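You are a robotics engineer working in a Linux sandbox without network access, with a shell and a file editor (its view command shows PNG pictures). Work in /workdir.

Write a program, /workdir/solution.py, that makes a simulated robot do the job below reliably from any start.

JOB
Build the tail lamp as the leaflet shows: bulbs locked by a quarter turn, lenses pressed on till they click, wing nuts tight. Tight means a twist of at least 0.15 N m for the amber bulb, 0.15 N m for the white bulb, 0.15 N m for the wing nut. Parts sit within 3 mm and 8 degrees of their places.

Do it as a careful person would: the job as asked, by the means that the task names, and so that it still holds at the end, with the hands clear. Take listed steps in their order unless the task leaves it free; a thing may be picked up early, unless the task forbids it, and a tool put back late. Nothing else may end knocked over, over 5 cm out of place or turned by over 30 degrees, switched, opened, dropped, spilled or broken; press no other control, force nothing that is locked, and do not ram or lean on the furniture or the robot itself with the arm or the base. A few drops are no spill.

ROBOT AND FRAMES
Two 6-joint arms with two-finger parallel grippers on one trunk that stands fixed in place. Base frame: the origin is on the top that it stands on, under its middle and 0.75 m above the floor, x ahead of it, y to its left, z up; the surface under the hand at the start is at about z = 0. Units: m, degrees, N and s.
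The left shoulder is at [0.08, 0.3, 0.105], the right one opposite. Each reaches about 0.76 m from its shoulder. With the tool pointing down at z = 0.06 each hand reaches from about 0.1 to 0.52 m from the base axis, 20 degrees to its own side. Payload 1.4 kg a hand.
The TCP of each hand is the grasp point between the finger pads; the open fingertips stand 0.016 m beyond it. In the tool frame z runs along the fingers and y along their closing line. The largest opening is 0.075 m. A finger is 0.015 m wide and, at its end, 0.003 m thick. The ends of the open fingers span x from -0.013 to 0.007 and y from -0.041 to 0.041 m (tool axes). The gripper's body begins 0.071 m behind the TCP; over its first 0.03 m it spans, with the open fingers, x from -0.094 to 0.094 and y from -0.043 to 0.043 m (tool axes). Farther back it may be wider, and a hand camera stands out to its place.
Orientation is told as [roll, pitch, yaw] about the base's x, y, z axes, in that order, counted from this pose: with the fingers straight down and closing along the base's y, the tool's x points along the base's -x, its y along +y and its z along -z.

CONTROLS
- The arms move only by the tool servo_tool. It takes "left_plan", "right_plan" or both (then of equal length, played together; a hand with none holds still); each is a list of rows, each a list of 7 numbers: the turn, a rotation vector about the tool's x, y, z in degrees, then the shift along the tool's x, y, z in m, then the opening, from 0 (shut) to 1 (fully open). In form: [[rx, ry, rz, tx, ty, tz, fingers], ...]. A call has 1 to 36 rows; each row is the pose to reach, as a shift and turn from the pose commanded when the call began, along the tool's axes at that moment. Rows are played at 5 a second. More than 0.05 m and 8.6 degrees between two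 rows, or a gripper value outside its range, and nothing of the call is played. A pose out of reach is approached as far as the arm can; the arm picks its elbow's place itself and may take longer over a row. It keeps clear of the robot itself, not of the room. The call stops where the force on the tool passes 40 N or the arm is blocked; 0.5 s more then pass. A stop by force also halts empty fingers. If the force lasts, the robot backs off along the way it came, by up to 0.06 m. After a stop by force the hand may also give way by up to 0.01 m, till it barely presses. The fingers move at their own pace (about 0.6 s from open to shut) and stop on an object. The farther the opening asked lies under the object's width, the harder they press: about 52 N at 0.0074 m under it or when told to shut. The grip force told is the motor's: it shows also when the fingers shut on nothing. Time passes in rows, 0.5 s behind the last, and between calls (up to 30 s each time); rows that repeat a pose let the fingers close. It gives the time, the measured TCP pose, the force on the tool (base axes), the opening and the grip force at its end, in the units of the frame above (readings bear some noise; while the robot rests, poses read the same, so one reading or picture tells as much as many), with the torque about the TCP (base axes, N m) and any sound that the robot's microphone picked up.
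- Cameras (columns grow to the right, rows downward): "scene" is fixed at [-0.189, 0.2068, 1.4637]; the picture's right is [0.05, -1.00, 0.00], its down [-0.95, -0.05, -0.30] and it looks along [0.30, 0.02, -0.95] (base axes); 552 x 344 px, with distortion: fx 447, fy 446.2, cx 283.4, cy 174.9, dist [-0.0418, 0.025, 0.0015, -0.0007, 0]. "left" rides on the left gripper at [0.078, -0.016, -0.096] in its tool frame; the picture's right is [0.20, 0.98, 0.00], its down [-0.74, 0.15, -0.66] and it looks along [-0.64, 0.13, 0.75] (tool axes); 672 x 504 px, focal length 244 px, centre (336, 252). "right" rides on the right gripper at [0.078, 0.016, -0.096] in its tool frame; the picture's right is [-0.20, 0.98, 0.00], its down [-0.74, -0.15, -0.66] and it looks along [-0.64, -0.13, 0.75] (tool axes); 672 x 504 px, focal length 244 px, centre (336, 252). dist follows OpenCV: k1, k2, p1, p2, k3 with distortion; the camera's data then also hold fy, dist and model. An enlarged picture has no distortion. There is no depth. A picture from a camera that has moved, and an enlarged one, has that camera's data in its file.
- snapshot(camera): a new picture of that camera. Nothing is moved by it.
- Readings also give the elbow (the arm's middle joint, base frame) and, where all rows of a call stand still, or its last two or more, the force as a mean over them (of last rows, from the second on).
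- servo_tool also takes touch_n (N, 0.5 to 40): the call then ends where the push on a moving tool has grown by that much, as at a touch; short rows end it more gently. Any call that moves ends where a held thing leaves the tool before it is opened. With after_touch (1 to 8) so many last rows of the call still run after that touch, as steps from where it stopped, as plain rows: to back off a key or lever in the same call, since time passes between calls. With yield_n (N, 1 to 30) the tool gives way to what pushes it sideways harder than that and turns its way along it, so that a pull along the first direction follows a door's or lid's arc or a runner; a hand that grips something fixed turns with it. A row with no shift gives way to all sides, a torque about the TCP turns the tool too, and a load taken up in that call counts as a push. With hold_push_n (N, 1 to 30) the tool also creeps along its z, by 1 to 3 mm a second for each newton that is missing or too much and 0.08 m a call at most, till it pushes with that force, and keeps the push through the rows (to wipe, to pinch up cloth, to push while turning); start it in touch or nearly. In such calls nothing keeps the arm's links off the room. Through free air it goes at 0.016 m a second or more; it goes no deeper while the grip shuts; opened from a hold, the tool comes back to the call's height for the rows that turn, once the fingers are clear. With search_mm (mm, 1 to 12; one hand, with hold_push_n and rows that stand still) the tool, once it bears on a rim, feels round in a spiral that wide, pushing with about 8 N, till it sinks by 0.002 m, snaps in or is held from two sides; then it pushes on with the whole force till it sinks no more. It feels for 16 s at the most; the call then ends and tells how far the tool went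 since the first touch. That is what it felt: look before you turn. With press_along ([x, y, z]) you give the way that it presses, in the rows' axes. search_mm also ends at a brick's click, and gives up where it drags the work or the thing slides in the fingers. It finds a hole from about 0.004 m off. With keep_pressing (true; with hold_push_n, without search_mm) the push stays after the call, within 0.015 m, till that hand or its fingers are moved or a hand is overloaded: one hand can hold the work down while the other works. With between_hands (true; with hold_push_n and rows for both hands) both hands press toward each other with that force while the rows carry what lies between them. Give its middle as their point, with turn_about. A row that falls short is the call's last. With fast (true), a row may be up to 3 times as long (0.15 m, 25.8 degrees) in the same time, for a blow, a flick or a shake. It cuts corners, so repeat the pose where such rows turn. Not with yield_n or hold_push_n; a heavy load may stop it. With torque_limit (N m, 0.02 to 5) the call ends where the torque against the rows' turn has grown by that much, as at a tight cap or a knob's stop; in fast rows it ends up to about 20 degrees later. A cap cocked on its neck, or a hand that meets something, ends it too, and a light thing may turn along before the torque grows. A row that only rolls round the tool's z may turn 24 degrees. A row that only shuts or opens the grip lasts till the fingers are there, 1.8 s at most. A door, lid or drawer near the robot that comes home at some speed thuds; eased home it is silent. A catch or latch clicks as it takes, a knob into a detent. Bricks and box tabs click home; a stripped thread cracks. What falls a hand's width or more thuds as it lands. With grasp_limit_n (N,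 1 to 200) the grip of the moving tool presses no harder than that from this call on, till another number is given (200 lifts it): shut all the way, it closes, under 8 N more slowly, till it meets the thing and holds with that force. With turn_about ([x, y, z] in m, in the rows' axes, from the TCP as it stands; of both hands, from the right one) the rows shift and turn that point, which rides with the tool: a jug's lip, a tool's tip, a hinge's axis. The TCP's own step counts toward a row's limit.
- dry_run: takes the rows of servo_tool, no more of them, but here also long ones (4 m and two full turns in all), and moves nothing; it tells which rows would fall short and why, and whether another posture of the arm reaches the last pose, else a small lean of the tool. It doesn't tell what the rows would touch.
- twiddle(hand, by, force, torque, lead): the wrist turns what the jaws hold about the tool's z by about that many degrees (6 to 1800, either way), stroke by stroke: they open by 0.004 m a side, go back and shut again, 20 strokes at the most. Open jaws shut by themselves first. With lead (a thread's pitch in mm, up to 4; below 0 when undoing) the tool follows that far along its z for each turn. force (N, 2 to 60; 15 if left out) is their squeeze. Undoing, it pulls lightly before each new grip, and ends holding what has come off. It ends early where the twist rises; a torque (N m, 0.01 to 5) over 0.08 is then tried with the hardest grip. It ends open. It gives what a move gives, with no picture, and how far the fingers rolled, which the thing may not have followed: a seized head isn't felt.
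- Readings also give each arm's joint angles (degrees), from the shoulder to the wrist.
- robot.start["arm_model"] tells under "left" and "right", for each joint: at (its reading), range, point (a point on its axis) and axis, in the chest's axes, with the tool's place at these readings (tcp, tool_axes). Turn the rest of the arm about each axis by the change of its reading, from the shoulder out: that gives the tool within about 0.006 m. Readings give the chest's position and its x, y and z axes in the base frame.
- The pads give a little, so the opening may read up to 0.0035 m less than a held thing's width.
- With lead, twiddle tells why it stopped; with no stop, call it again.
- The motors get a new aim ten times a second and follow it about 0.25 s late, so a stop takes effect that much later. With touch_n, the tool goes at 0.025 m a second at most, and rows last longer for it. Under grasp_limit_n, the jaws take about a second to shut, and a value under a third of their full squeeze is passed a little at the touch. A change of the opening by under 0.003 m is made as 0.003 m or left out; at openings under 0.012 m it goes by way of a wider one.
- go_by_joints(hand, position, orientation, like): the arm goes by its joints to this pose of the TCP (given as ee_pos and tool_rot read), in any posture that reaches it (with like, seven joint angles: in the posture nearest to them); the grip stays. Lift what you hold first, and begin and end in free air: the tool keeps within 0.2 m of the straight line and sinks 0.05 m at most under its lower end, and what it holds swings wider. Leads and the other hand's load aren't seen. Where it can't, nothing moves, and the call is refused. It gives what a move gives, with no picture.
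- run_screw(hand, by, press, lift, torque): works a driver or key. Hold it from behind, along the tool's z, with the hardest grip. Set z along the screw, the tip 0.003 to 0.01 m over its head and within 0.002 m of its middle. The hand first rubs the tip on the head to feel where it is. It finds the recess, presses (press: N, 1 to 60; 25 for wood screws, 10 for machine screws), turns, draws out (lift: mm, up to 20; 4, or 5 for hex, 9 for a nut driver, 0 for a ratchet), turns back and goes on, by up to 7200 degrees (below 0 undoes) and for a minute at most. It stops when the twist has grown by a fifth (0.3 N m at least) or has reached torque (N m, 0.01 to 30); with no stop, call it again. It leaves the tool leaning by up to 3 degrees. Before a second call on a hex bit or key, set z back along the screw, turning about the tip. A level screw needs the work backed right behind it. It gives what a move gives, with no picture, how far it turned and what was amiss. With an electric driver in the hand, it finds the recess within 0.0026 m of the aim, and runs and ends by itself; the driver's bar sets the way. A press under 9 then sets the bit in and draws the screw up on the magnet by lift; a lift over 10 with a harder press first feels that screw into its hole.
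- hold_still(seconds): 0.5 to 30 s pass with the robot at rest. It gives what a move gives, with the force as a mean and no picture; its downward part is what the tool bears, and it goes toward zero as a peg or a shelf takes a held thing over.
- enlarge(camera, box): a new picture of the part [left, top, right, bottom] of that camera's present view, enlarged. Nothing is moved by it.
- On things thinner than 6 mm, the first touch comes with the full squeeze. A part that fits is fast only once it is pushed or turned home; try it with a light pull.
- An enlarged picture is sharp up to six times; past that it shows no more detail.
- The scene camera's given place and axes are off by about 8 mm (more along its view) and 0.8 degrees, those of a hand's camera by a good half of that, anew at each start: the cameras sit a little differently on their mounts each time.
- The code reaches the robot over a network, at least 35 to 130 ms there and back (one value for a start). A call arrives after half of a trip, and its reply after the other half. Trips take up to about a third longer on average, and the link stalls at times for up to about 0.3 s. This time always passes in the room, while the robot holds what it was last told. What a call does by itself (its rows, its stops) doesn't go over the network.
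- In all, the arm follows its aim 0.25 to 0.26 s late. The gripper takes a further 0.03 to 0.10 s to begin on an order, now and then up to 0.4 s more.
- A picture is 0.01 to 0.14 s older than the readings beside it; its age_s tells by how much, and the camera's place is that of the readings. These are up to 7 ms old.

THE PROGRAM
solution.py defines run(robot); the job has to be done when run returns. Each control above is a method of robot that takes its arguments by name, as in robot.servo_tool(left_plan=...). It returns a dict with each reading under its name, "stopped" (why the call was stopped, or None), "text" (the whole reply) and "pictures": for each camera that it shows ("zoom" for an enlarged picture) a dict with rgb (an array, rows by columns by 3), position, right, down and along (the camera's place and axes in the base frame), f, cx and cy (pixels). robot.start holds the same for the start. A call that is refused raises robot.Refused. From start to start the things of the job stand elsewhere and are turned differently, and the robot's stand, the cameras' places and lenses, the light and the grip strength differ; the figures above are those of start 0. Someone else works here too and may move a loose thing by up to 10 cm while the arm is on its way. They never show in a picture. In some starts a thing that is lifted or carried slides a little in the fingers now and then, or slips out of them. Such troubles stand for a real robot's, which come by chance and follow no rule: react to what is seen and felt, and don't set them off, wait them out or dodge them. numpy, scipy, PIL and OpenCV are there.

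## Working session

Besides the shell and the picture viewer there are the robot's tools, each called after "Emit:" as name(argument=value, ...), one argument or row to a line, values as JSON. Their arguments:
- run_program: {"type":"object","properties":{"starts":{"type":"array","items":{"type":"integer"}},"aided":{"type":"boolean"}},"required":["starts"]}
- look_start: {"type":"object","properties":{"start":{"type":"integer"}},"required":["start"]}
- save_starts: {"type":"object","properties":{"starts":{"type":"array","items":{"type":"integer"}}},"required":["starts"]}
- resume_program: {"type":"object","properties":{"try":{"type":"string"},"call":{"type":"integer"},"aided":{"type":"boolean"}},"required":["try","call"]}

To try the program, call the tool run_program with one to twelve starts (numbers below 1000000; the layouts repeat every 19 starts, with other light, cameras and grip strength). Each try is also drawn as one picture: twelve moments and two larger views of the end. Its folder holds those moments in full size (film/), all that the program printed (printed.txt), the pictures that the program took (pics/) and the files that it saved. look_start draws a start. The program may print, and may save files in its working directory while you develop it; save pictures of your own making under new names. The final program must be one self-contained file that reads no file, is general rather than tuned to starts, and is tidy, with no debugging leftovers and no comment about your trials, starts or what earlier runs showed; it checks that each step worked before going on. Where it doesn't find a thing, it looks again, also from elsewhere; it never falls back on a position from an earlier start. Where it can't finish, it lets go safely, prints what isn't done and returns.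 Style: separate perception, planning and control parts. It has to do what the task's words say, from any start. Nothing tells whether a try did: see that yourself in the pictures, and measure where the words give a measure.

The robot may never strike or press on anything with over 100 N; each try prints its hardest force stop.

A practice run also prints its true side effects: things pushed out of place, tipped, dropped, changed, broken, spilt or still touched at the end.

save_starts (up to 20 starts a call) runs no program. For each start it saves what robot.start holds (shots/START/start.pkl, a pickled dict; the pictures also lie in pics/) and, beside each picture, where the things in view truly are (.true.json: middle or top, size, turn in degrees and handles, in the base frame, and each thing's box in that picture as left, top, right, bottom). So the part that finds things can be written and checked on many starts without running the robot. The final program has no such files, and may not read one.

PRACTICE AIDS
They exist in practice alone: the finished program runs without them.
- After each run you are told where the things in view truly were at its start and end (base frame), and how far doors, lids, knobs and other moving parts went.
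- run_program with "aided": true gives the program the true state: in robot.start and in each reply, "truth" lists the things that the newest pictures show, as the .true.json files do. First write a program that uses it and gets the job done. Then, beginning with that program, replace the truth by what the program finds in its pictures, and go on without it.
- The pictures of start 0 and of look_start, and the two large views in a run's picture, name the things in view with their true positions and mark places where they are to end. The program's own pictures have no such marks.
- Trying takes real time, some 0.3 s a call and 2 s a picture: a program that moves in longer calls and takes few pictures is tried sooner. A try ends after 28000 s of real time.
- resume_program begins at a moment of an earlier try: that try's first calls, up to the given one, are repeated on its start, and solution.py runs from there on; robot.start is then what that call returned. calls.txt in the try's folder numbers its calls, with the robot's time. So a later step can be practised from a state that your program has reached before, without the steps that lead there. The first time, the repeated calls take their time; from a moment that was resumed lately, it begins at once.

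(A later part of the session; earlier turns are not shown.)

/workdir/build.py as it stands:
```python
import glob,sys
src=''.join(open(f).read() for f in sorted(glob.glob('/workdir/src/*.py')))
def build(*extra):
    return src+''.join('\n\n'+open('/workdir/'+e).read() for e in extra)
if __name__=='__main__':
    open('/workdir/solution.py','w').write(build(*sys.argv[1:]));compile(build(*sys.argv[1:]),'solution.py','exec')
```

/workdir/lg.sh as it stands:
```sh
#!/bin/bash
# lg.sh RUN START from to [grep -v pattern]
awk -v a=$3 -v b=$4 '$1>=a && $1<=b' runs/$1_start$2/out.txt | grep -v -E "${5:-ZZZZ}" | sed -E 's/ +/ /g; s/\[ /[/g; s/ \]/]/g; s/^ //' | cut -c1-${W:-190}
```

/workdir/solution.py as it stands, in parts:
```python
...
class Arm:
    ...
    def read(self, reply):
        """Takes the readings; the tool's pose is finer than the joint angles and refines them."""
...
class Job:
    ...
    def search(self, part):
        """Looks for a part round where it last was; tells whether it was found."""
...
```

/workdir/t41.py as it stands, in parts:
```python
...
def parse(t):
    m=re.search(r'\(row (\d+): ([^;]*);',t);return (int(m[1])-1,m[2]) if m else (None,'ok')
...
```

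Emit:
run_program(
  starts=[56,94,170],
)

```text
start 56: the program ran to its end; ended at 826 s after 466 calls; force stops 0; side effects: none; picture: runs/063_start56/film.png
truly, at the start (base frame, m): lens seal middle [0.29, 0.071, 0.014], turned -45.0 degrees; reflector middle [0.103, -0.027, 0.007], turned -141.0 degrees; reflector middle [0.375, -0.294, 0.007], turned 154.0 degrees; reflector middle [0.137, -0.146, 0.007], turned 48.0 degrees; wire guard middle [0.464, -0.113, 0.032], turned -48.0 degrees; amber bulb middle [0.055, 0.031, 0.011], turned -135.0 degrees; white bulb middle [0.053, 0.14, 0.011], turned -163.0 degrees; white bulb middle [0.187, 0.184, 0.011], turned 61.0 degrees; amber lens middle [0.39, -0.393, 0.026], turned 59.0 degrees; red lens middle [0.584, -0.282, 0.026], turned -162.0 degrees; white lens middle [0.46, -0.262, 0.026], turned -153.0 degrees; wing nut middle [0.164, -0.27, 0.007], turned -108.0 degrees; wing nut middle [0.289, -0.253, 0.007], turned -90.0 degrees; tail lamp leaflet middle [0.47, 0.094, 0.133], turned -45.0 degrees
truly, at the end (base frame, m): lens seal middle [0.282, -0.099, 0.034], turned -45.0 degrees; reflector middle [0.327, -0.143, 0.039], turned 144.0 degrees; reflector middle [0.239, -0.055, 0.039], turned -131.0 degrees; reflector middle [0.283, -0.099, 0.039], turned -12.0 degrees; wire guard middle [0.464, -0.113, 0.032], turned -48.0 degrees; amber bulb middle [0.239, -0.055, 0.057], turned -106.0 degrees; white bulb middle [0.053, 0.14, 0.011], turned -163.0 degrees; white bulb middle [0.187, 0.184, 0.011], turned 61.0 degrees; amber lens middle [0.39, -0.393, 0.026], turned 59.0 degrees; red lens middle [0.584, -0.282, 0.026], turned -162.0 degrees; white lens middle [0.46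, -0.262, 0.026], turned -153.0 degrees; wing nut middle [0.164, -0.27, 0.007], turned -108.0 degrees; wing nut middle [0.289, -0.253, 0.007], turned -90.0 degrees; cross pin middle [0.619, -0.505, 0.015], turned -45.0 degrees
['amber bulb']
AMBER BULB DONE

start 94: the program ran to its end; ended at 945 s after 536 calls; force stops 0; side effects: none; picture: runs/063_start94/film.png
truly, at the start (base frame, m): lens seal middle [0.29, 0.071, 0.014], turned -45.0 degrees; reflector middle [0.103, -0.027, 0.007], turned -141.0 degrees; reflector middle [0.375, -0.294, 0.007], turned 154.0 degrees; wire guard middle [0.464, -0.113, 0.032], turned -48.0 degrees; amber bulb middle [0.055, 0.031, 0.011], turned -135.0 degrees; white bulb middle [0.053, 0.14, 0.011], turned -163.0 degrees; white bulb middle [0.187, 0.184, 0.011], turned 61.0 degrees; amber lens middle [0.39, -0.393, 0.026], turned 59.0 degrees; red lens middle [0.584, -0.282, 0.026], turned -162.0 degrees; white lens middle [0.46, -0.262, 0.026], turned -153.0 degrees; wing nut middle [0.164, -0.27, 0.007], turned -108.0 degrees; wing nut middle [0.289, -0.253, 0.007], turned -90.0 degrees; tail lamp leaflet middle [0.47, 0.102, 0.133], turned -46.0 degrees; slider block middle [0.675, -0.449, 0.009], turned -45.0 degrees; slider block middle [0.718, -0.407, 0.009], turned -45.0 degrees; rubber boot middle [0.693, -0.58, 0.025], turned -45.0 degrees
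truly, at the end (base frame, m): lens seal middle [0.283, -0.1, 0.034], turned -45.0 degrees; reflector middle [0.326, -0.143, 0.039], turned 145.0 degrees; reflector middle [0.239, -0.055, 0.039], turned -130.0 degrees; reflector middle [0.283, -0.099, 0.039], turned 77.0 degrees; wire guard middle [0.464, -0.113, 0.032], turned -48.0 degrees; amber bulb middle [0.239, -0.055, 0.057], turned -165.0 degrees; white bulb middle [0.053, 0.14, 0.011], turned -163.0 degrees; white bulb middle [0.187, 0.184, 0.011], turned 61.0 degrees; amber lens middle [0.39, -0.393, 0.026], turned 59.0 degrees; red lens middle [0.584, -0.282, 0.026], turned -162.0 degrees; white lens middle [0.46, -0.262, 0.026], turned -153.0 degrees; wing nut middle [0.164, -0.27, 0.007], turned -108.0 degrees; wing nut middle [0.289, -0.253, 0.007], turned -90.0 degrees; cross pin middle [0.619, -0.505, 0.015], turned -45.0 degrees
['amber bulb']
AMBER BULB DONE

start 170: the program ran to its end; ended at 769 s after 447 calls; force stops 0; side effects: none; picture: runs/063_start170/film.png
truly, at the start (base frame, m): lens seal middle [0.29, 0.071, 0.014], turned -45.0 degrees; reflector middle [0.103, -0.027, 0.007], turned -141.0 degrees; reflector middle [0.375, -0.294, 0.007], turned 154.0 degrees; reflector middle [0.137, -0.146, 0.007], turned 48.0 degrees; wire guard middle [0.464, -0.113, 0.032], turned -48.0 degrees; white bulb middle [0.053, 0.14, 0.011], turned -163.0 degrees; white bulb middle [0.187, 0.184, 0.011], turned 61.0 degrees; amber lens middle [0.39, -0.393, 0.026], turned 59.0 degrees; red lens middle [0.584, -0.282, 0.026], turned -162.0 degrees; white lens middle [0.46, -0.262, 0.026], turned -153.0 degrees; wing nut middle [0.164, -0.27, 0.007], turned -108.0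 degrees; wing nut middle [0.289, -0.253, 0.007], turned -90.0 degrees; tail lamp leaflet middle [0.472, 0.093, 0.133], turned -45.0 degrees; slider block middle [0.675, -0.449, 0.009], turned -45.0 degrees; slider block middle [0.718, -0.407, 0.009], turned -45.0 degrees; rubber boot middle [0.693, -0.58, 0.025], turned -45.0 degrees
truly, at the end (base frame, m): lens seal middle [0.282, -0.099, 0.034], turned -45.0 degrees; reflector middle [0.327, -0.143, 0.039], turned 142.0 degrees; reflector middle [0.239, -0.055, 0.039], turned -131.0 degrees; reflector middle [0.283, -0.099, 0.039], turned -12.0 degrees; wire guard middle [0.464, -0.113, 0.032], turned -48.0 degrees; amber bulb middle [0.239, -0.055, 0.057], turned -74.0 degrees; white bulb middle [0.053, 0.14, 0.011], turned -163.0 degrees; white bulb middle [0.187, 0.184, 0.011], turned 61.0 degrees; amber lens middle [0.39, -0.393, 0.026], turned 59.0 degrees; red lens middle [0.584, -0.282, 0.026], turned -162.0 degrees; white lens middle [0.46, -0.262, 0.026], turned -153.0 degrees; wing nut middle [0.164, -0.27, 0.007], turned -108.0 degrees; wing nut middle [0.289, -0.253, 0.007], turned -90.0 degrees; cross pin middle [0.619, -0.505, 0.015], turned -45.0 degrees
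['amber bulb']
AMBER BULB DONE
```

```bash
cd /workdir && for s in 56 94 170; do echo == $s; a=$(grep -m1 "CHECKPOINT seat4" runs/063_start$s/out.txt | awk '{print $1}'); W=170 ./lg.sh 063 $s $a 900 'zzz' | grep -E ">> (perform|search|recover|fasten)|!!|<<|look_for.*amber bulb|BIG|ST shove|fit amber_bulb 1[0-9][0-9]" | cut -c1-170 | awk 'NR<=34'; done
```

```text
== 56
273 417.6 >> search_everywhere amber bulb
331 498.1 look_for amber bulb . . -> None
359 573.0 look_for amber bulb . . -> amber bulb[-69 252 11]
363 609.2 fit amber_bulb 154 0.71 [-0.11 0.02 7.98 -1.93 0.55 -0.36]
365 612.1 fit amber_bulb 142 0.81 [-0.04 -0.01 -2.45 2.2 -1.32 -0.89]
367 615.7 fit amber_bulb 120 0.84 [-0.03 0.01 -0.73 -0.95 -0.53 -1.78]
367 615.7 >> perform SHOVE amber bulb[-69 251 11] right [-0. -1. 0.] q [82. 39. 79. 74. 28. -25.] amber bulb y0.062
370 639.0 fit amber_bulb 157 0.89 [-0.15 0.04 1.6 -0.71 1.34 -0.55]
375 650.9 ST shove r tcp [-57. 216. 66.1] w 0.0 slack [0.4 -1.9 -1. 0.8 0.9 0.4] F [0.4 0.1 -3.4] T [0.1 -0.08 0.04]
383 674.9 fit amber_bulb 137 0.76 [0.24 -0.1 -9.86 -9.82 -3.55 -0.35]
383 674.9 >> perform HOP amber bulb[-80 201 11] left g20 final=False cost 10.3 to [62. 62. -74. -121. 111. 7.] q [-76. 21. 107. 50. -19. -11.] amber bulb y0.062
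386 685.2 fit amber_bulb 143 0.9 [0.49 -0.13 3.28 -2.5 0.34 -1.09]
392 697.3 fit amber_bulb 126 0.85 [0.33 -0.21 -0.71 0.39 -0.1 0.44]
392 697.3 fit amber_bulb 127 0.84 [1.55 -0.03 -0.96 0.51 0.56 1.33]
404 726.4 fit amber_bulb 146 0.79 [0.02 0.01 -0.09 0.39 0.7 -0.73]
404 726.4 >> perform HOP amber bulb[-120 91 11] right g7 final=True cost 1.5 to [0. 0. 15. 0. 62. 38.] q [26. -1. 148. 48. 34. 67.] amber bulb y0.062
407 732.5 fit amber_bulb 149 0.77 [0.01 0.01 -0.14 -1.67 0.36 -0.23]
416 747.3 fit amber_bulb 199 0.86 [-1.48 4.13 0.22 0.96 0.29 -0.51]
420 751.7 fit amber_bulb 199 0.78 [-0.06 0.1 0.22 0.1 -0.03 0.07]
420 751.7 fit amber_bulb 199 0.79 [-0.1 0.47 0.19 0.22 -0.02 0.05]
426 757.1 fit amber_bulb 199 0.86 [-0.05 -0. 0.24 0.15 -0.05 0.07]
426 757.1 fit amber_bulb 199 0.86 [-0.11 0.18 0.27 0.27 -0.03 0.04]
433 768.5 >> fasten amber bulb[0 62 59] amber bulb y0.062
439 784.2 << servo_tool stopped in row 18 (right hand): the torque grew by the amount asked; the commanded pose is now the measured one
449 800.5 << servo_tool stopped in row 4 (right hand): the torque grew by the amount asked; the commanded pose is now the measured one
457 810.1 fit amber_bulb 139 0.9 [0.7 -0.03 0. 0.15 -0.02 0.14]
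== 94
288 439.6 >> search_everywhere amber bulb
347 517.8 look_for amber bulb . . -> None
375 591.2 look_for amber bulb . . -> amber bulb[-69 253 11]
379 627.3 fit amber_bulb 153 0.67 [-0.12 0.02 4.2 -1.6 -0.57 -0.46]
381 630.0 fit amber_bulb 143 0.71 [0.03 -0.01 -3.71 2.41 -1.61 -0.78]
383 633.5 fit amber_bulb 122 0.76 [0. -0. -0.11 -0.25 -0.28 -1.4]
383 633.5 >> perform SHOVE amber bulb[-68 251 11] right [-0. -1. 0.] q [80. 41. 79. 74. 28. 2.] amber bulb y0.062
386 657.1 fit amber_bulb 157 0.81 [-0.03 0.05 1.72 -0.91 1.55 -0.71]
392 669.4 ST shove r tcp [-62.6 214.5 64.7] w 0.0 slack [0.4 -1.4 -1.8 1.6 1. 0.5] F [1.5 0.1 -3.5] T [0.12 -0.09 0.04]
400 693.1 fit amber_bulb 139 0.7 [0.19 -0.05 -7.85 -10.68 -0.7 -0.06]
400 693.1 >> perform SHOVE amber bulb[-80 203 11] left [-0.71 -0.71 0.] q [-69. 19. 115. 51. -31. 7.] amber bulb y0.062
409 717.5 ST shove l tcp [-85.3 194.3 55.4] w 0.0 slack [0.5 -1.1 -1.6 1.4 -0.3 0.6] F [-2.1 0.9 -3.3] T [-0.04 -0.05 0.03]
417 738.7 fit amber_bulb 137 0.93 [-0.13 0.08 3.58 1.51 0.16 -0.14]
425 768.1 fit amber_bulb 152 0.72 [0.09 -0.04 1.24 -3.81 1.07 -1.48]
425 768.1 >> perform HOP amber bulb[-119 188 11] left g35 final=False cost 10.3 to [42. 72. -50. 64. 251. 7.] q [-83. 36. 83. 66. -19. 17.] amber bulb y0.062
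429 779.6 fit amber_bulb 130 0.87 [0.35 -0.18 -1.91 1.92 -4.08 -1.82]
437 792.3 fit amber_bulb 125 0.9 [0.27 0.83 -0.89 0.22 0.41 0.03]
437 792.3 fit amber_bulb 129 0.91 [3.06 -0.07 -1.25 0.4 1.34 1.42]
445 804.2 fit amber_bulb 146 0.94 [0.41 0.19 0.06 -0.66 -0.01 -3.12]
445 804.2 >> perform HOP amber bulb[74 228 11] left g9 final=True cost 1.6 to [-0. -0. -105. 0. 62. 38.] q [-45. 28. 109. 71. -12. -22.] amber bulb y0.062
448 810.4 fit amber_bulb 149 0.82 [0.01 0.02 0.25 -1.55 2.01 0.73]
455 822.5 fit amber_bulb 196 0.72 [0.46 -0.57 0.05 -0.44 -0.13 -0.98]
455 822.5 fit amber_bulb 197 0.89 [3.94 -1.38 0.06 -0.45 -0.55 -1.08]
459 826.9 fit amber_bulb 197 0.92 [0.19 0.03 0.02 -0.05 -0.1 -0.2]
459 826.9 fit amber_bulb 196 0.92 [0.49 -0.02 0.01 -0.06 -0.13 -0.2]
470 837.9 fit amber_bulb 197 0.93 [0.21 0.01 0.07 -0.07 -0.26 -0.34]
470 837.9 fit amber_bulb 196 0.92 [0.59 -0.02 0.09 -0.08 -0.36 -0.35]
478 845.4 fit amber_bulb 197 0.93 [0.23 -0.01 -0.01 -0.08 -0.31 -0.43]
478 845.4 fit amber_bulb 196 0.93 [0.63 -0.04 0. -0.09 -0.43 -0.45]
483 853.8 >> fasten amber bulb[0 62 59] amber bulb y0.062
494 879.9 << servo_tool stopped in row 4 (right hand): the torque grew by the amount asked; the commanded pose is now the measured one
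509 905.5 << servo_tool stopped in row 14 (right hand): the torque grew by the amount asked; the commanded pose is now the measured one
519 920.6 << servo_tool stopped in row 4 (right hand): the torque grew by the amount asked; the commanded pose is now the measured one
527 929.9 fit amber_bulb 142 0.84 [1.27 -1.09 0. 0.33 -0.21 0.43]
== 170
255 378.2 >> search_everywhere amber bulb
314 454.2 look_for amber bulb . . -> None
342 527.2 look_for amber bulb . . -> amber bulb[-69 253 11]
346 560.6 fit amber_bulb 153 0.69 [-0.11 0.02 3.64 -1.41 -0.01 -0.62]
348 563.3 fit amber_bulb 142 0.85 [0.05 -0.02 -3.99 2.13 -0.83 -0.86]
350 566.7 fit amber_bulb 121 0.77 [-0.01 0.01 0.63 -0.26 -0.76 -1.86]
350 566.7 >> perform SHOVE amber bulb[-68 251 11] right [-0. -1. 0.] q [82. 39. 79. 74. 28. -25.] amber bulb y0.062
353 590.4 fit amber_bulb 156 0.96 [-0.14 0.07 1.57 -1.42 1.58 -0.31]
358 601.7 ST shove r tcp [-61. 213.5 65.8] w 0.0 slack [0.5 -1.5 -1.1 1.2 1.1 0.5] F [0.1 0.5 -4.1] T [0.09 -0.09 0.08]
366 625.5 fit amber_bulb 136 0.66 [0.23 -0.04 -0.27 -10.32 -1.61 -0.64]
366 625.5 >> perform HOP amber bulb[-80 203 11] left g20 final=False cost 10.2 to [62. 62. -74. -122. 111. 7.] q [-75. 17. 111. 46. -18. -21.] amber bulb y0.062
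370 636.8 fit amber_bulb 144 0.92 [0.5 -0.01 3.67 -1. -0.55 -1.03]
377 650.9 fit amber_bulb 127 0.86 [0.51 -0.22 0.37 -0.11 -0.36 0.61]
377 650.9 fit amber_bulb 128 0.88 [1.89 -0.25 0. 0.05 0.47 1.79]
389 679.8 fit amber_bulb 145 0.82 [0.03 0.01 -0.05 0.39 -0.05 -0.63]
389 679.8 >> perform HOP amber bulb[-120 91 11] right g7 final=True cost 1.5 to [0. 0. 15. 0. 62. 38.] q [26. -1. 148. 48. 34. 67.] amber bulb y0.062
392 685.4 fit amber_bulb 151 0.75 [0.01 0.01 0.36 -2.46 1.06 -0.64]
400 698.5 fit amber_bulb 195 0.75 [-0.75 -0.04 -0.22 0.11 -0.26 -0.16]
400 698.5 fit amber_bulb 190 0.84 [-1.21 4.48 -0.07 0.55 -0.17 -0.17]
404 701.4 fit amber_bulb 194 0.73 [-0.59 0.2 -0.17 0.1 -0.23 -0.17]
404 701.4 fit amber_bulb 189 0.86 [-1.06 3.77 -0.07 0.55 -0.19 -0.21]
407 702.9 fit amber_bulb 194 0.75 [-0.65 0.24 -0.14 0.07 -0.25 -0.17]
407 702.9 fit amber_bulb 190 0.87 [-1.11 3.75 -0.07 0.54 -0.19 -0.22]
414 713.8 >> fasten amber bulb[0 62 59] amber bulb y0.062
420 728.7 << servo_tool stopped in row 18 (right hand): the torque grew by the amount asked; the commanded pose is now the measured one
430 744.6 << servo_tool stopped in row 4 (right hand): the torque grew by the amount asked; the commanded pose is now the measured one
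436 753.8 ST BIGSLACK r tcp [-1.8 60.1 89.4] w 40.1 slack [0.1 -0.8 -1.8 1. -0. 2.6] F [-0.7 -0.5 -3.3] T [0.09 -0.02 -0.03]
438 753.8 fit amber_bulb 142 0.82 [0.96 -0.95 0. 0.43 0.14 -0.]
```

```bash
cd /workdir && rm -rf src_063 && cp -r src src_063 && python3 build.py && wc -l solution.py && python3 - <<'EOF'
import ast,re,collections
s=open('solution.py').read();t=ast.parse(s)
words=collections.Counter(re.findall(r'[A-Za-z_]\w*',s))
defs=set()
for n in ast.walk(t):
    if isinstance(n,(ast.FunctionDef,ast.ClassDef)): defs.add(n.name)
    if isinstance(n,ast.Name) and isinstance(n.ctx,ast.Store): defs.add(n.id)
    if isinstance(n,ast.Attribute) and isinstance(n.ctx,ast.Store): defs.add(n.attr)
    if isinstance(n,ast.arg): defs.add(n.arg)
    if isinstance(n,(ast.Import,ast.ImportFrom)):
        for a in n.names: defs.add(a.asname or a.name)
print('used once',sorted(d for d in defs if words[d]<2))
for f in ast.walk(t):
    if isinstance(f,ast.FunctionDef):
        st={n.id for n in ast.walk(f) if isinstance(n,ast.Name) and isinstance(n.ctx,ast.Store)}|{a.arg for a in ast.walk(f) if isinstance(a,ast.arg)}
        ld={n.id for n in ast.walk(f) if isinstance(n,ast.Name) and isinstance(n.ctx,ast.Load)}
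        u=st-ld-{'_','self'}
        if u: print('unused in',f.name,u)
loads={n.attr for n in ast.walk(t) if isinstance(n,ast.Attribute) and isinstance(n.ctx,ast.Load)}
print('attrs never read',sorted({n.attr for n in ast.walk(t) if isinstance(n,ast.Attribute) and isinstance(n.ctx,ast.Store)}-loads))
print('long',[(i+1,len(l)) for i,l in enumerate(s.split('\n')) if len(l)>120])
print([l.strip() for l in s.split('\n') if re.search(r'print\(|open\(|pickle|time\.',l)])
EOF
sed -n 1,185p solution.py
```

```text
2811 solution.py
used once ['__post_init__', 'on_level']
unused in touch_down {'part'}
attrs never read ['force']
long [(292, 121), (365, 125), (366, 124), (400, 127), (494, 124), (566, 121), (574, 127), (582, 123), (593, 121), (786, 121), (1022, 123), (1181, 125), (1225, 121), (1442, 122), (1502, 124), (1564, 124), (1890, 128), (1903, 140), (1924, 123), (2159, 121), (2472, 122), (2545, 127), (2648, 122)]
['print(f"The {arm.side} arm is not clear yet: {trouble}.")', 'print("The tail lamp is built.")', 'print(f"Stopped: {trouble}. Not fitted: {\', \'.join(seat.kind.name for seat in job.to_do)}.")']
"""Builds the tail lamp of the leaflet with two soft arms and their hand cameras.

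The file has five parts: geometry and models, perception, planning, control and the job's steps.
Lengths are in metres and angles in radians; a pose is a 4 x 4 matrix.
"""
import copy
import heapq
import itertools
from dataclasses import dataclass, field

import cv2
import numpy as np
from scipy.ndimage import distance_transform_edt
from scipy.spatial import ConvexHull
from scipy.spatial.transform import Rotation

# ======================================================================================
# Geometry
# ======================================================================================

MM = 1e-3
DEG = np.pi / 180
EX, EY, EZ = np.eye(3)
TOOL_DOWN = np.diag([-1.0, 1.0, -1.0])
SIDES = ("left", "right")


class Trouble(Exception):
    """A step did not work out."""


def pose(position=(0, 0, 0), axes=None):
    T = np.eye(4)
    T[:3, 3] = position
    if axes is not None:
        T[:3, :3] = axes
    return T


def rot(vector):
    return cv2.Rodrigues(np.asarray(vector, float))[0]


def rotvec(axes):
    return Rotation.from_matrix(axes[..., :3, :3]).as_rotvec()


def flat(x, y, yaw=0.0, z=0.0):
    return pose((x, y, z), rot(EZ * yaw))


def yaw_of(T):
    return np.arctan2(T[1, 0], T[0, 0])


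def inv(T):
    return pose(-T[:3, :3].T @ T[:3, 3], T[:3, :3].T)


def apply(T, points):
    return np.asarray(points) @ T[:3, :3].T + T[:3, 3]


def shifted(T, shift):
    return pose(T[:3, 3] + shift, T[:3, :3])


def nudged(T, step):
    """T turned about its own origin by step[:3] and shifted by step[3:], both in the outer axes."""
    return pose(T[:3, 3] + step[3:], rot(step[:3]) @ T[:3, :3])


def difference(goal, T):
    """The step that nudges T to goal."""
    return np.r_[rotvec(goal[:3, :3] @ T[:3, :3].T), goal[:3, 3] - T[:3, 3]]


def lever(arm):
    """Turns a step about one point into the same step about a point that lies so far from it."""
    A = np.eye(6)
    A[3:, :3] = np.cross(np.eye(3), arm).T
    return A


def norm(vector):
    return np.linalg.norm(vector, axis=-1)


def unit(vector):
    return vector / norm(vector)[..., None]


def wrap(angle, period=2 * np.pi):
    return (angle + period / 2) % period - period / 2


def tilt_of(T):
    return np.arccos(np.clip(T[2, 2], -1, 1))


def square(centre, half):
    return np.asarray(centre)[:2] + half * np.array([(-1, -1), (1, -1), (1, 1), (-1, 1)])


def axis_turns(axis, angles):
    """Rotation matrices about the x, y or z axis (0, 1, 2) for an array of angles."""
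    i, j = (axis + 1) % 3, (axis + 2) % 3
    R = np.zeros(np.shape(angles) + (3, 3))
    R[..., axis, axis] = 1
    R[..., i, i] = R[..., j, j] = np.cos(angles)
    R[..., j, i] = np.sin(angles)
    R[..., i, j] = -R[..., j, i]
    return R


# ======================================================================================
# The arms' kinematics
# ======================================================================================

SHOULDER = np.array([0.02, 0.0, 0.105])
UPPER_ARM = np.array([0.0, 0.0, 0.264])
FOREARM = np.array([0.245, 0.0, 0.06])
WRIST = np.array([0.0, 0.0, -0.074])
TOOL = np.array([0.044, 0.0, 0.1662])
JOINT_LOW = np.array([-148, -88, 2, -88, -88, -118]) * DEG
JOINT_HIGH = np.array([148, 118, 175, 88, 88, 118]) * DEG
JOINT_SIGN = {"left": np.array([-1, 1, 1, 1, 1, -1]), "right": np.array([1, 1, 1, 1, -1, 1])}
JOINT_ZERO = np.array([0, 0, 0, 0, 90, 0])
MOUNT = {
    "left": pose((0.0781, -0.0164, -0.096), rot(EZ * -11.7 * DEG) @ rot(EY * -41.05 * DEG) @ rot(EZ * 90 * DEG)),
    "right": pose((0.0781, 0.016, -0.0955), rot(EZ * 11.7 * DEG) @ rot(EY * -41.05 * DEG) @ rot(EZ * 90 * DEG)),
}


def chain(q):
    """Tool poses, joint points and joint axes for joint angles q (..., 6), in the frame of the arm's foot."""
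    q = np.asarray(q, float)
    swing = axis_turns(2, q[..., 0])
    upper = swing @ axis_turns(1, q[..., 1])
    fore = upper @ axis_turns(1, q[..., 2] - np.pi / 2)
    hand = fore @ axis_turns(1, q[..., 3] - np.pi / 2)
    tool = hand @ axis_turns(0, q[..., 4]) @ TOOL_DOWN @ axis_turns(2, q[..., 5])
    shoulder = swing @ SHOULDER
    elbow = shoulder + upper @ UPPER_ARM
    bend = elbow + fore @ FOREARM
    wrist = bend + hand @ WRIST
    T = np.zeros(q.shape[:-1] + (4, 4))
    T[..., :3, :3], T[..., :3, 3], T[..., 3, 3] = tool, wrist + tool @ TOOL, 1
    across = swing[..., 1]
    points = np.stack([0 * shoulder, shoulder, elbow, bend, wrist, wrist], -2)
    axes = np.stack([swing[..., 2], across, across, across, hand[..., 0], tool[..., 2]], -2)
    return T, points, axes


def solve_chain(T):
    """Joint angles (..., 6) for tool poses in the frame of the arm's foot; NaN where too far."""
    wrist = T[..., :3, 3] - T[..., :3, :3] @ TOOL
    swing = np.arctan2(wrist[..., 1], wrist[..., 0])
    M = axis_turns(2, -swing) @ T[..., :3, :3] @ TOOL_DOWN
    pitch = np.arctan2(M[..., 0, 2], M[..., 2, 2])
    lean = -np.arcsin(np.clip(M[..., 1, 2], -1, 1))
    roll = -np.arctan2(M[..., 1, 0], M[..., 1, 1])
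    r = norm(wrist[..., :2]) - SHOULDER[0] - WRIST[2] * np.sin(pitch)
    z = wrist[..., 2] - SHOULDER[2] - WRIST[2] * np.cos(pitch)
    a, b = UPPER_ARM[2], norm(FOREARM)
    cosine = (r * r + z * z - a * a - b * b) / (2 * a * b)
    fold = np.arccos(np.where(np.abs(cosine) < 1, cosine, np.nan))
    shoulder = np.arctan2(r, z) - np.arctan2(b * np.sin(fold), a + b * np.cos(fold))
    elbow = fold + np.arctan2(FOREARM[2], FOREARM[0])
    return np.stack([swing, shoulder, elbow, pitch + np.pi - shoulder - elbow, lean, roll], -1)


def joint_room(q):
    """How far joint angles are from the nearest end of a range; negative beyond it or out of reach."""
    return np.nan_to_num(np.minimum(q - JOINT_LOW, JOINT_HIGH - q).min(-1), nan=-1.0)


def jacobian(q, point=None):
    """Turn and shift (6 x 6) of a point riding with the tool per radian of each joint, in the foot's frame."""
    T, points, axes = chain(q)
    at = T[:3, 3] if point is None else apply(T, point)
    return np.vstack([axes.T, np.cross(axes, at - points).T])


# ======================================================================================
```

```bash
cd /workdir && awk 'length>120{print FILENAME":"FNR": "$0}' src/*.py; grep -n -B1 -A6 "on_level" src/*.py; grep -n "\.force" src/*.py exp/h.py | cut -c1-160
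```

```text
src/c_solids.py:110:         self.aside, self.low, self.cell, self.height = distance_transform_edt(~cells, cell) - cell / 2, low, cell, height
src/d_models.py:49:     body = MM * np.array([(85, 18 * outward, -112, 39), (42, 10 * outward, -114, 33), (-45, 0, -172, 54), (-34, 0, -78, 68)])
src/d_models.py:50:     finger = MM * np.array([(0, 1, 3, 34), (-34, 5, -33, 38), (-77, 10, -64, 44), (-4, 15, -60, 39)]) + (0, width / 2, 0, 0)
src/d_models.py:84: TRUNK_FENCE, FOOT_FENCE, SHOULDER_FENCE = post(0.035, -0.05, 0.04), block(0.016, 0.086, -0.05, 0.046), post(0.04, 0.075, 0.135)
src/d_models.py:178:                 [pinch((0, y, 0.0015), depth, 0, lean, 0.014, 0.026, cost=cost) for depth, cost in ((0.004, 0), (0.0005, 8))
src/d_models.py:250:     tips = {0: (2.5, 0), 20: (2.5, 0), -20: (2.5, 0), 54: (4.0, -2.2), -54: (4.0, 3.5), 60: (4.2, -2.2), -60: (4.2, 3.5),
src/d_models.py:258:                 turning_grasps=[pinch(EZ * 0.008, 0.003 - abs(lean) / 5e4, 0, lean, 0.013, 0.02) for lean in range(-8, 37, 4)])
src/d_models.py:266:     front = [Solid([(x, y + side, z) for x, z in ((0, 0), (0, 0.004), (0.05, 0.102), (0.05, 0)) for side in (-0.07, 0.07)],
src/d_models.py:277: HOLDER = Kind("bulb holder", [Solid(bevelled(0.0783, 0.0185, 0, 0.0155), "wood")], [block(0.0785, 0.0185, 0, 0.0157)], 2)
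src/e_outline.py:94:         return np.float32(cv2.remap(self.rgb, at[..., 0], at[..., 1], cv2.INTER_LINEAR, borderMode=cv2.BORDER_REPLICATE))
src/f_calibration.py:60:         return [TRUNK_BLOCK.placed(self.base)] + [piece.placed(self.foot(side)) for side in SIDES for piece in FOOT_BLOCKS]
src/g_eyes.py:100:         fit, guess = max(((self.fit_part(arm, view, part, T, steps), T) for T in guesses), key=lambda pair: pair[0].evidence)
src/g_eyes.py:144:         """The pose of a part in the housing that is within some doubt of where it is thought; None if it is not seen."""
src/i_scout.py:45:         return apply(self.calibration.base, [(-0.1, -0.85, 0), (0.85, -0.85, 0), (0.85, 0.85, 0), (-0.1, 0.85, 0)])[:, :2]
src/i_scout.py:105:                 and not any(decoy.kind is thing.kind and norm(decoy.middle - thing.middle) < 0.02 for decoy in self.decoys))
src/i_scout.py:167:         self.bench.clutter = self.patches(Chart(sights, self.bench.scene(), self.bench.top, self.FINE, 0.05)) + self.walls()
src/l_routes.py:171:             if min(part.gap_to(blocks, along * run) for run in (0.01, 0.03, 0.05, 0.07)) < min(part.gap_to(blocks) - MM, 0.004):
src/l_routes.py:184:                     costs += self.posture_costs(Space(arm, blocks, 0.0, cramped=cramped), starts + pose(along * run) - np.eye(4), hover) / 2
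src/l_routes.py:205:         yield min(filter(None, (self.route(part, seat, failed) for part in parts)), key=lambda hop: hop.cost, default=None)
src/m_arm.py:140:             usable = (way == sign) & (moved * sign > 0.1 * DEG) & (slack * sign > 0.2 * DEG) & (slack * sign < 2.4 * DEG)
src/o_fitter.py:66:         """Brings the load down into its seat; where it catches, it is lifted, measured again and tried a little aside."""
src/o_fitter.py:139:         path = [shifted(tool, (start - tools[0])[:3, 3] - EZ * (MM + lead * Planner.STEP * k)) for k, tool in enumerate(tools)]
src/z_job.py:72:         """Looks over the whole table again, then from over each stretch of it; tells whether all of a kind were found."""
src/e_outline.py-37-
src/e_outline.py:38:    def on_level(self, pixels, height=0.0):
src/e_outline.py-39-        rays = self.rays(pixels)
src/e_outline.py-40-        return self.pose[:3, 3] + rays * ((height - self.pose[2, 3]) / np.minimum(rays[..., 2:], -1e-3))
src/e_outline.py-41-
src/e_outline.py-42-    def contains(self, pixels, margin=0):
src/e_outline.py-43-        return ((pixels >= margin) & (pixels <= self.size - 1 - margin)).all(-1)
src/e_outline.py-44-
src/m_arm.py:44:        self.force = np.array(reply[self.side + "_ft_force"])
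exp/h.py:65:    P('  ST',tag,arm.side[0],'tcp',np.round(arm.tool[:3,3]*1e3,1),'w',round(arm.width*1e3,1),'slack',np.round(arm.slack/DEG,1),'F',arm.force,'T',arm
```

```bash
cd /workdir && cat src/e_outline.py | sed -n 1,270p; cat src/f_calibration.py
```

```text
# ======================================================================================
# Perception: fitting the outlines of solids to pictures
# ======================================================================================

def shade(rgb):
    """Colour measures whose differences hardly depend on exposure or colour cast."""
    log = np.log(np.asarray(rgb, np.float32) + 12)
    return np.stack([2 * (log[..., 0] - log[..., 1]), log[..., 2] - log[..., 1], 0.35 * log[..., 1]], -1)


SHADES = shade(list(COLOURS.values()))
MODEL_ERROR = 0.05 * MM


class View:
    """A picture, the pose of its camera (x right, y down, z along) and the gripper's solids in it."""

    def __init__(self, picture, camera, gripper=()):
        self.rgb = np.asarray(picture["rgb"], np.uint8)
        self.focal = picture["f"]
        self.centre = np.array([picture["cx"], picture["cy"]], float) - 0.5
        self.size = np.array(self.rgb.shape[1::-1])
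        self.pose = camera
        self.gripper = gripper

    def project(self, points):
        """Pixels and depths of points."""
        local = (points - self.pose[:3, 3]) @ self.pose[:3, :3]
        return local[..., :2] / np.maximum(local[..., 2:], 0.005) * self.focal + self.centre, local[..., 2]

    def rays(self, pixels):
        """Directions of pixels, scaled to a depth of one."""
        slope = (np.asarray(pixels, float) - self.centre) / self.focal
        return slope @ self.pose[:3, :2].T + self.pose[:3, 2]

    def on_level(self, pixels, height=0.0):
        rays = self.rays(pixels)
        return self.pose[:3, 3] + rays * ((height - self.pose[2, 3]) / np.minimum(rays[..., 2:], -1e-3))

    def contains(self, pixels, margin=0):
        return ((pixels >= margin) & (pixels <= self.size - 1 - margin)).all(-1)

    def near_things(self):
        return [(self.pose @ T, solids) for T, solids in self.gripper]

    def cast(self, pixels, scene):
        """Depth, material and place in the scene's list of what each pixel shows first."""
        rays, origin = self.rays(pixels), self.pose[:3, 3]
        down = rays[:, 2] < -0.05
        depth = np.where(down, -origin[2] / np.minimum(rays[:, 2], -0.05), 10.0)
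        material = np.where(down, MATERIAL["table"], MATERIAL["unknown"])
        owner = np.full(len(rays), -1)
        square = (rays * rays).sum(1)
        for index, (T, solids) in enumerate(scene):
            start, local = (origin - T[:3, 3]) @ T[:3, :3], rays @ T[:3, :3]
            for solid in solids:
                to = solid.centre - start
                near = np.flatnonzero(to @ to - (local @ to) ** 2 / square < solid.radius ** 2)
                if len(near):
                    found = solid.depth_along(start, local[near])
                    first = found < depth[near] + (owner[near] < 0) * 0.02
                    hit = near[first]
                    depth[hit], material[hit], owner[hit] = found[first], solid.material, index
        return depth, material, owner

    def in_front(self, points):
        """Points that span what lies in front of the camera of the hull of the given ones."""
        depth = self.project(points)[1] - 0.015
        front, behind = depth > 0, depth <= 0
        share = depth[front, None] / (depth[front, None] - depth[behind])
        cuts = points[front, None] + share[..., None] * (points[behind] - points[front, None])
        return np.vstack([points[front], cuts.reshape(-1, 3)])

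    def paint(self, image, T, solid, value, grow):
        """Writes a value into the pixels that a solid covers, and some more round them."""
        pixels = self.project(self.in_front(apply(T, solid.points)))[0]
        if len(pixels):
            hull = np.round(cv2.convexHull(pixels.astype(np.float32))).astype(np.int32)
            cv2.fillConvexPoly(image, hull, value)
            cv2.polylines(image, [hull], True, value, 2 * grow - 1)

    def cover(self, scene, grow):
        mask = np.zeros(self.rgb.shape[:2], np.uint8)
        for T, solids in scene:
            for solid in solids:
                if solid.radius:
                    self.paint(mask, T, solid, 1, grow)
        return mask > 0

    def sample(self, pixels):
        at = np.float32(pixels)
        return np.float32(cv2.remap(self.rgb, at[..., 0], at[..., 1], cv2.INTER_LINEAR, borderMode=cv2.BORDER_REPLICATE))


class Outline:
    """Points on the visible outline of a body, with the change of colour expected across each."""

    MARGIN = 1.5

    def __init__(self, view, T, solids, scene, spacing):
        self.view = view
        pieces = [self.round_solid(view, T, solid, index, spacing) for index, solid in enumerate(solids)
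                  if solid.traced]
        table = np.vstack([np.zeros((0, 10))] + pieces)
        table = table[view.contains(table[:, 3:5], 4)]
        everything = [(T, solids)] + list(scene) + view.near_things()
        across = self.MARGIN * table[:, 5:7]
        depth, material, owner = (found.reshape(2, -1) for found in view.cast(
            np.vstack([table[:, 3:5] - across, table[:, 3:5] + across]), everything))
        contrast = SHADES[material[1]] - SHADES[material[0]]
        rim = np.array([isinstance(solid, Rim) for solid in solids])[table[:, 9].astype(int)]
        silhouette = ((owner[0] == 0) & (material[0] == table[:, 8]) & (depth[0] > table[:, 7] - 0.012)
                      & (depth[1] > table[:, 7] + np.where(owner[1] == 0, 0.0025, -0.004))
                      & ((norm(contrast) > 0.15) | np.isin(material[1], VARIED)))
        unhidden = ((owner == 0) & np.isin(material, VARIED)) | (depth > table[:, 7] - 0.004)
        keep = np.where(rim, unhidden.all(0), silhouette)
        table, contrast = table[keep], contrast[keep]
        self.points, self.pixels, self.normals, self.depths = table[:, :3], table[:, 3:5], table[:, 5:7], table[:, 7]
        self.change = (contrast / np.maximum(norm(contrast), 0.15)[:, None] ** 2).astype(np.float32)
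        self.varied = (rim | np.isin(material, VARIED).any(0))[keep]

    @staticmethod
    def round_solid(view, T, solid, index, spacing):
        """Rows of point, pixel, normal, depth, material and index along the outline of one solid."""
        points = apply(T, solid.points) if isinstance(solid, Rim) else view.in_front(apply(T, solid.points))
        pixels, depth = view.project(points)
        if not len(points) or depth.min() < 0.01 or (pixels.max(0) < 0).any() or (pixels.min(0) > view.size).any():
            return np.zeros((0, 10))
        start = cv2.convexHull(pixels.astype(np.float32), returnPoints=False)[:, 0]
        end = np.roll(start, -1)
        edge = pixels[end] - pixels[start]
        length = np.maximum(norm(edge), 1e-6)
        run = np.r_[0, np.cumsum(length)]
        along = np.arange(spacing / 2, run[-1], spacing)
        on = np.searchsorted(run, along) - 1
        if isinstance(solid, Rim):
            shown = ((solid.faces @ T[:3, :3].T * unit(view.pose[:3, 3] - points)).sum(1) > 0.05)[start[on]]
            along, on = along[shown], on[shown]
        a, b, share = start[on], end[on], (along - run[on]) / length[on]
        at = pixels[a] + share[:, None] * edge[on]
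        share = share * depth[a] / (share * depth[a] + (1 - share) * depth[b])
        return np.c_[points[a] + share[:, None] * (points[b] - points[a]), at,
                     edge[on][:, ::-1] * (1, -1) / length[on, None], depth[a] + share * (depth[b] - depth[a]),
                     np.tile((solid.material, index), (len(on), 1))]

    def pull(self):
        """Pixels that each point moves outward per metre that it is shifted along x, y and z."""
        view = self.view
        inward = -(self.normals * (self.pixels - view.centre)).sum(1) / view.focal
        return np.c_[self.normals, inward] @ view.pose[:3, :3].T * (view.focal / self.depths)[:, None]

    def jacobian(self, pivot):
        pull = self.pull()
        return np.c_[np.cross(self.points - pivot, pull), pull]

    def profiles(self, reach):
        """Across each point: how well the colour changes as expected, and how sharp an edge there is.

        Beside metal, print or something unknown, any edge will do.
        """
        width = 2 * reach + 1
        steps = np.arange(-reach - 2, reach + 3)
        pixels = self.pixels[:, None] + steps[None, :, None] * self.normals[:, None]
        along = 1.5 * self.normals[:, None, ::-1] * (1, -1)
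        rgb = sum(self.view.sample(pixels + k * along) for k in (-1, 0, 1)) / 3

        def rise(values):
            return (values[:, 3:3 + width] - values[:, 1:1 + width] + values[:, 4:] - values[:, :width]) / 2

        match = np.where(self.varied[:, None], (norm(rise(np.log(rgb + 12))) - 0.06) / 0.4,
                         rise(np.einsum("nsc,nc->ns", shade(rgb), self.change)))
        return np.clip(match, 0, 1), norm(rgb[:, 3:3 + width] - rgb[:, 1:1 + width])

    def edges(self, reach):
        """How far outside each point the picture has its edge, and how far that edge can be trusted."""
        match, sharp = self.profiles(reach)
        steps, rows = np.arange(-reach, reach + 1), np.arange(len(match))
        best = np.clip((match * np.sqrt(sharp) * np.exp(-0.5 * (steps / reach) ** 2)).argmax(1), 2, 2 * reach - 2)
        best += np.stack([sharp[rows, best + k] for k in (-1, 0, 1)], 1).argmax(1) - 1
        before, peak, after = (sharp[rows, best + k] for k in (-1, 0, 1))
        between = np.clip(0.5 * (before - after) / np.minimum(before - 2 * peak + after, -1e-3), -1, 1)
        found = match[rows, best]
        return steps[best] + between, np.clip(2.5 * found, 0, 1) * (found > 0.15)


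@dataclass
class Fit:
    """A fitted pose, the step that led to it and what the pictures tell about that step."""
    pose: np.ndarray
    step: np.ndarray
    information: np.ndarray = field(default_factory=lambda: np.zeros((6, 6)))
    count: int = 0
    score: float = 0.0

    @property
    def evidence(self):
        return (self.score - 0.3) * self.count ** 0.5


def coarse_shift(match, jacobian, reach, spread, random):
    """The parameters that lay the outline on most matching edges, by a narrowing random search."""
    mean, covariance = np.zeros(jacobian.shape[1]), np.eye(jacobian.shape[1]) * spread ** 2
    rows = np.arange(len(match))
    for draws, blur in ((1200, 4), (300, 3), (300, 2), (300, 1.5), (300, 1), (300, 1)):
        soft = cv2.GaussianBlur(match, (0, 0), sigmaX=blur * reach / 30 + 0.3, sigmaY=1e-3)
        soft = np.pad(soft, ((0, 0), (1, 1)))
        trials = random.multivariate_normal(mean, covariance, draws)
        trials[0] = mean
        at = np.clip(np.round(trials @ jacobian.T).astype(int) + reach + 1, 0, 2 * reach + 2)
        best = trials[np.argsort(-soft[rows, at].sum(1))[:25]]
        mean, covariance = best.mean(0), np.atleast_2d(np.cov(best.T)) * 1.5 + np.eye(len(mean)) * spread ** 2 * 1e-4
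    return best[0]


def freedom(turn, shift, axes=np.eye(3)):
    """The steps (6 x n) that a fit may take: how far it may turn about and shift along the given axes."""
    sizes = np.r_[np.broadcast_to(turn, 3), np.broadcast_to(shift, 3)]
    return (np.kron(np.eye(2), axes) * sizes)[:, sizes > 0]


def fit_outline(views, T, solids, scene, steps, pivot=None, reaches=None, tries=3):
    """Moves a body from the pose T, within the given steps about the pivot, till its outline fits the views."""
    best = None
    for seed in range(tries):
        fit = fit_once(views, T, solids, scene, steps, pivot, reaches, np.random.default_rng(seed))
        best = fit if best is None or fit.score > best.score else best
        if best.score > 0.75:
            break
    return best


def fit_once(views, T, solids, scene, steps, pivot, reaches, random):
    pivot = T[:3, 3] if pivot is None else pivot
    x = np.zeros(steps.shape[1])

    def moved():
        return nudged(pose(pivot), steps @ x) @ pose(-pivot) @ T

    def trace(spacing):
        return [outline for outline in (Outline(view, moved(), solids, scene, spacing) for view in views)
                if len(outline.points)]

    if reaches is None:
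        doubt = np.hstack([1] + [norm(outline.jacobian(pivot) @ steps) for outline in trace(12)])
        widest = min(2.5 * np.percentile(doubt, 80), 80)
        reaches = [int(widest / 2 ** k) for k in range(4) if widest / 2 ** k >= 9] + [6, 4, 4]
    for reach in reaches:
        outlines = trace(7 if reach > 8 else 4)
        if sum(len(outline.points) for outline in outlines) < 8:
            return Fit(moved(), steps @ x)
        full = np.vstack([outline.jacobian(pivot + (steps @ x)[3:]) for outline in outlines])
        J = full @ steps
        if reach > 8:
            match = np.vstack([outline.profiles(reach)[0] / (1 + outline.varied[:, None]) for outline in outlines])
            match = match.astype(np.float32)
            x += coarse_shift(match, J, reach, reach / reaches[0], random)
            continue
        offset, trust = np.hstack([outline.edges(reach) for outline in outlines])
        swell = np.hstack([0.2 + MODEL_ERROR * outline.view.focal / outline.depths for outline in outlines])
        J, full, change = np.c_[J, swell], np.c_[full, swell], np.zeros(len(x) + 1)
        for scale in (2.5, 1.5, 1.0, 1.0):
            weight = trust / (1 + ((offset - J @ change) / scale) ** 2) ** 2 / np.sqrt(1 + len(trust) / 20)
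            change = np.linalg.solve((J.T * weight) @ J + np.eye(len(change)), (J.T * weight) @ offset - np.r_[x, 0])
        x += change[:-1]
    good = (trust > 0.3) & (np.abs(offset - J @ change) < 1.5)
    known = (full.T * weight) @ full
    known = known[:6, :6] - np.outer(known[6, :6], known[6, :6]) / (known[6, 6] + 1)
    return Fit(moved(), steps @ x, known, len(good), good.mean())


# ======================================================================================
# Perception: where the arms, their cameras and the housing truly are
# ======================================================================================

def weight_torques(q):
    """Rough torques of the arm's own weight on its joints."""
    T, points, axes = chain(q)
    masses = [(points[1:3].mean(0), 1.3, 2), (points[2:4].mean(0), 0.9, 3), (points[4], 0.85, 4),
              (apply(T, (-0.04, 0, -0.09)), 0.7, 6)]
    return sum((np.cross(at - points, -9.81 * mass * EZ) * axes).sum(1) * (np.arange(6) < carried_by)
               for at, mass, carried_by in masses)


class Calibration:
    """Estimates the errors of both arms and the robot's place in the housing's frame.

    An arm has 20 unknowns: joint offsets, sag per N m, the tilt of its foot and a step of its camera mount.
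    The last three unknowns are the x, y and yaw of the robot's base.
    """

    OFFSET, SAG, TILT, CAMERA = slice(0, 6), slice(6, 12), slice(12, 14), slice(14, 20)
    USUAL = np.r_[np.zeros(6), np.array([0, 0.03, 0.01, 0.42, 0.4, 0]) * DEG, 0, -0.9 * DEG, np.zeros(6)]
    SPREAD = np.r_[np.array([1.5, 1.2, 1.2, 1.8, 2.2, 3.0]) * DEG, np.array([0.01, 0.04, 0.05, 0.15, 0.2, 0.01]) * DEG,
                   0.3 * DEG, 0.6 * DEG, [0.4 * DEG] * 3, [4.5 * MM] * 3]
    PLAY = np.array([0.35, 0.05, 0.03, 0.05, 0.12, 0.11])
    SCATTER = np.r_[[0.15 * DEG] * 3, [0.7 * MM] * 3]

    def __init__(self, feet):
        self.feet = feet
        self.prior = np.r_[self.USUAL, self.USUAL, np.zeros(3)]
        self.spread = np.r_[self.SPREAD, self.SPREAD, 0.015, 0.015, 3 * DEG]
        self.x = self.prior.copy()
        self.covariance = np.diag(self.spread ** 2)
        self.sightings, self.fingertips = [], {}

    @staticmethod
    def span(side):
        return slice(20 * SIDES.index(side), 20 * SIDES.index(side) + 20)

    def of(self, side, part):
        return self.x[self.span(side)][part]

    @property
    def base(self):
        return flat(*self.x[40:])

    def start_from(self, base):
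        self.sightings = []
        self.prior[40:] = *base[:2, 3], yaw_of(base)
        self.x = self.prior.copy()
        self.solve()

    def foot(self, side):
        return self.base @ pose(self.feet[side], rot(np.r_[self.of(side, self.TILT), 0]))

    def fixed_blocks(self):
        """The robot's trunk and the feet of its arms."""
        return [TRUNK_BLOCK.placed(self.base)] + [piece.placed(self.foot(side)) for side in SIDES for piece in FOOT_BLOCKS]

    def mount(self, side):
        return nudged(MOUNT[side], self.of(side, self.CAMERA))

    def joint_error(self, side, q):
        return self.of(side, self.OFFSET) + self.of(side, self.SAG) * weight_torques(q)

    def true_joints(self, side, reading, aim):
        return reading + self.joint_error(side, reading) - self.PLAY * np.clip(aim - reading, -1.2 * DEG, 1.2 * DEG)

    def camera(self, side, reading, aim):
        """The camera's pose and its steps per unknown."""
        q, foot, mount = self.true_joints(side, reading, aim), self.foot(side), self.mount(side)
        tool = foot @ chain(q)[0]
        camera = tool @ mount
        joints = np.kron(np.eye(2), foot[:3, :3]) @ jacobian(q, mount[:3, 3])
        level = self.base[:3, :2].T
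        tilts = np.c_[level, np.cross(level, camera[:3, 3] - foot[:3, 3])].T
        J = np.zeros((6, len(self.x)))
        J[:, self.span(side)] = np.c_[joints, joints * weight_torques(reading), tilts, np.kron(np.eye(2), tool[:3, :3])]
        J[3, 40] = J[4, 41] = 1
        J[:, 42] = np.r_[EZ, np.cross(EZ, camera[:3, 3] - self.base[:3, 3])]
        return camera, J

    def doubt(self, side, reading, aim):
        """The steps by which the camera may be off."""
        J = self.camera(side, reading, aim)[1]
        return np.linalg.cholesky(J @ self.covariance @ J.T + np.diag(2 * self.SCATTER) ** 2)

    def add_sighting(self, side, reading, aim, camera, information):
        """Takes in a camera pose that was measured against the housing."""
        covariance = np.linalg.inv(information + np.eye(6)) + np.diag(self.SCATTER ** 2)
        self.sightings.append((side, reading, aim, camera, np.linalg.inv(covariance)))
        self.solve()

    def add_fingertips(self, side, mount, information):
        """Takes in a camera mount that was measured against the fingers."""
        floor = np.diag(np.r_[[0.3 * DEG] * 3, [0.3 * MM] * 3] ** 2)
        self.fingertips[side] = mount, np.linalg.inv(np.linalg.inv(information + np.eye(6)) + floor)
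        self.solve()

    def residuals(self):
        for side, reading, aim, seen, weight in self.sightings:
            camera, J = self.camera(side, reading, aim)
            yield difference(seen, camera), J, weight
        for side, (mount, weight) in self.fingertips.items():
            J = np.zeros((6, len(self.x)))
            J[:, self.span(side)][:, self.CAMERA] = np.eye(6)
            yield difference(mount, self.mount(side)), J, weight

    def solve(self):
        for robust in (False, True, True) if len(self.sightings) < 20 else (True,):
            A, b = np.diag(self.spread ** -2.0), (self.prior - self.x) / self.spread ** 2
            for error, J, weight in self.residuals():
                weight = weight / (1 + robust * error @ weight @ error / 25)
                A += J.T @ weight @ J
                b += J.T @ weight @ error
            self.covariance = np.linalg.inv(A)
            self.x += self.covariance @ b
```

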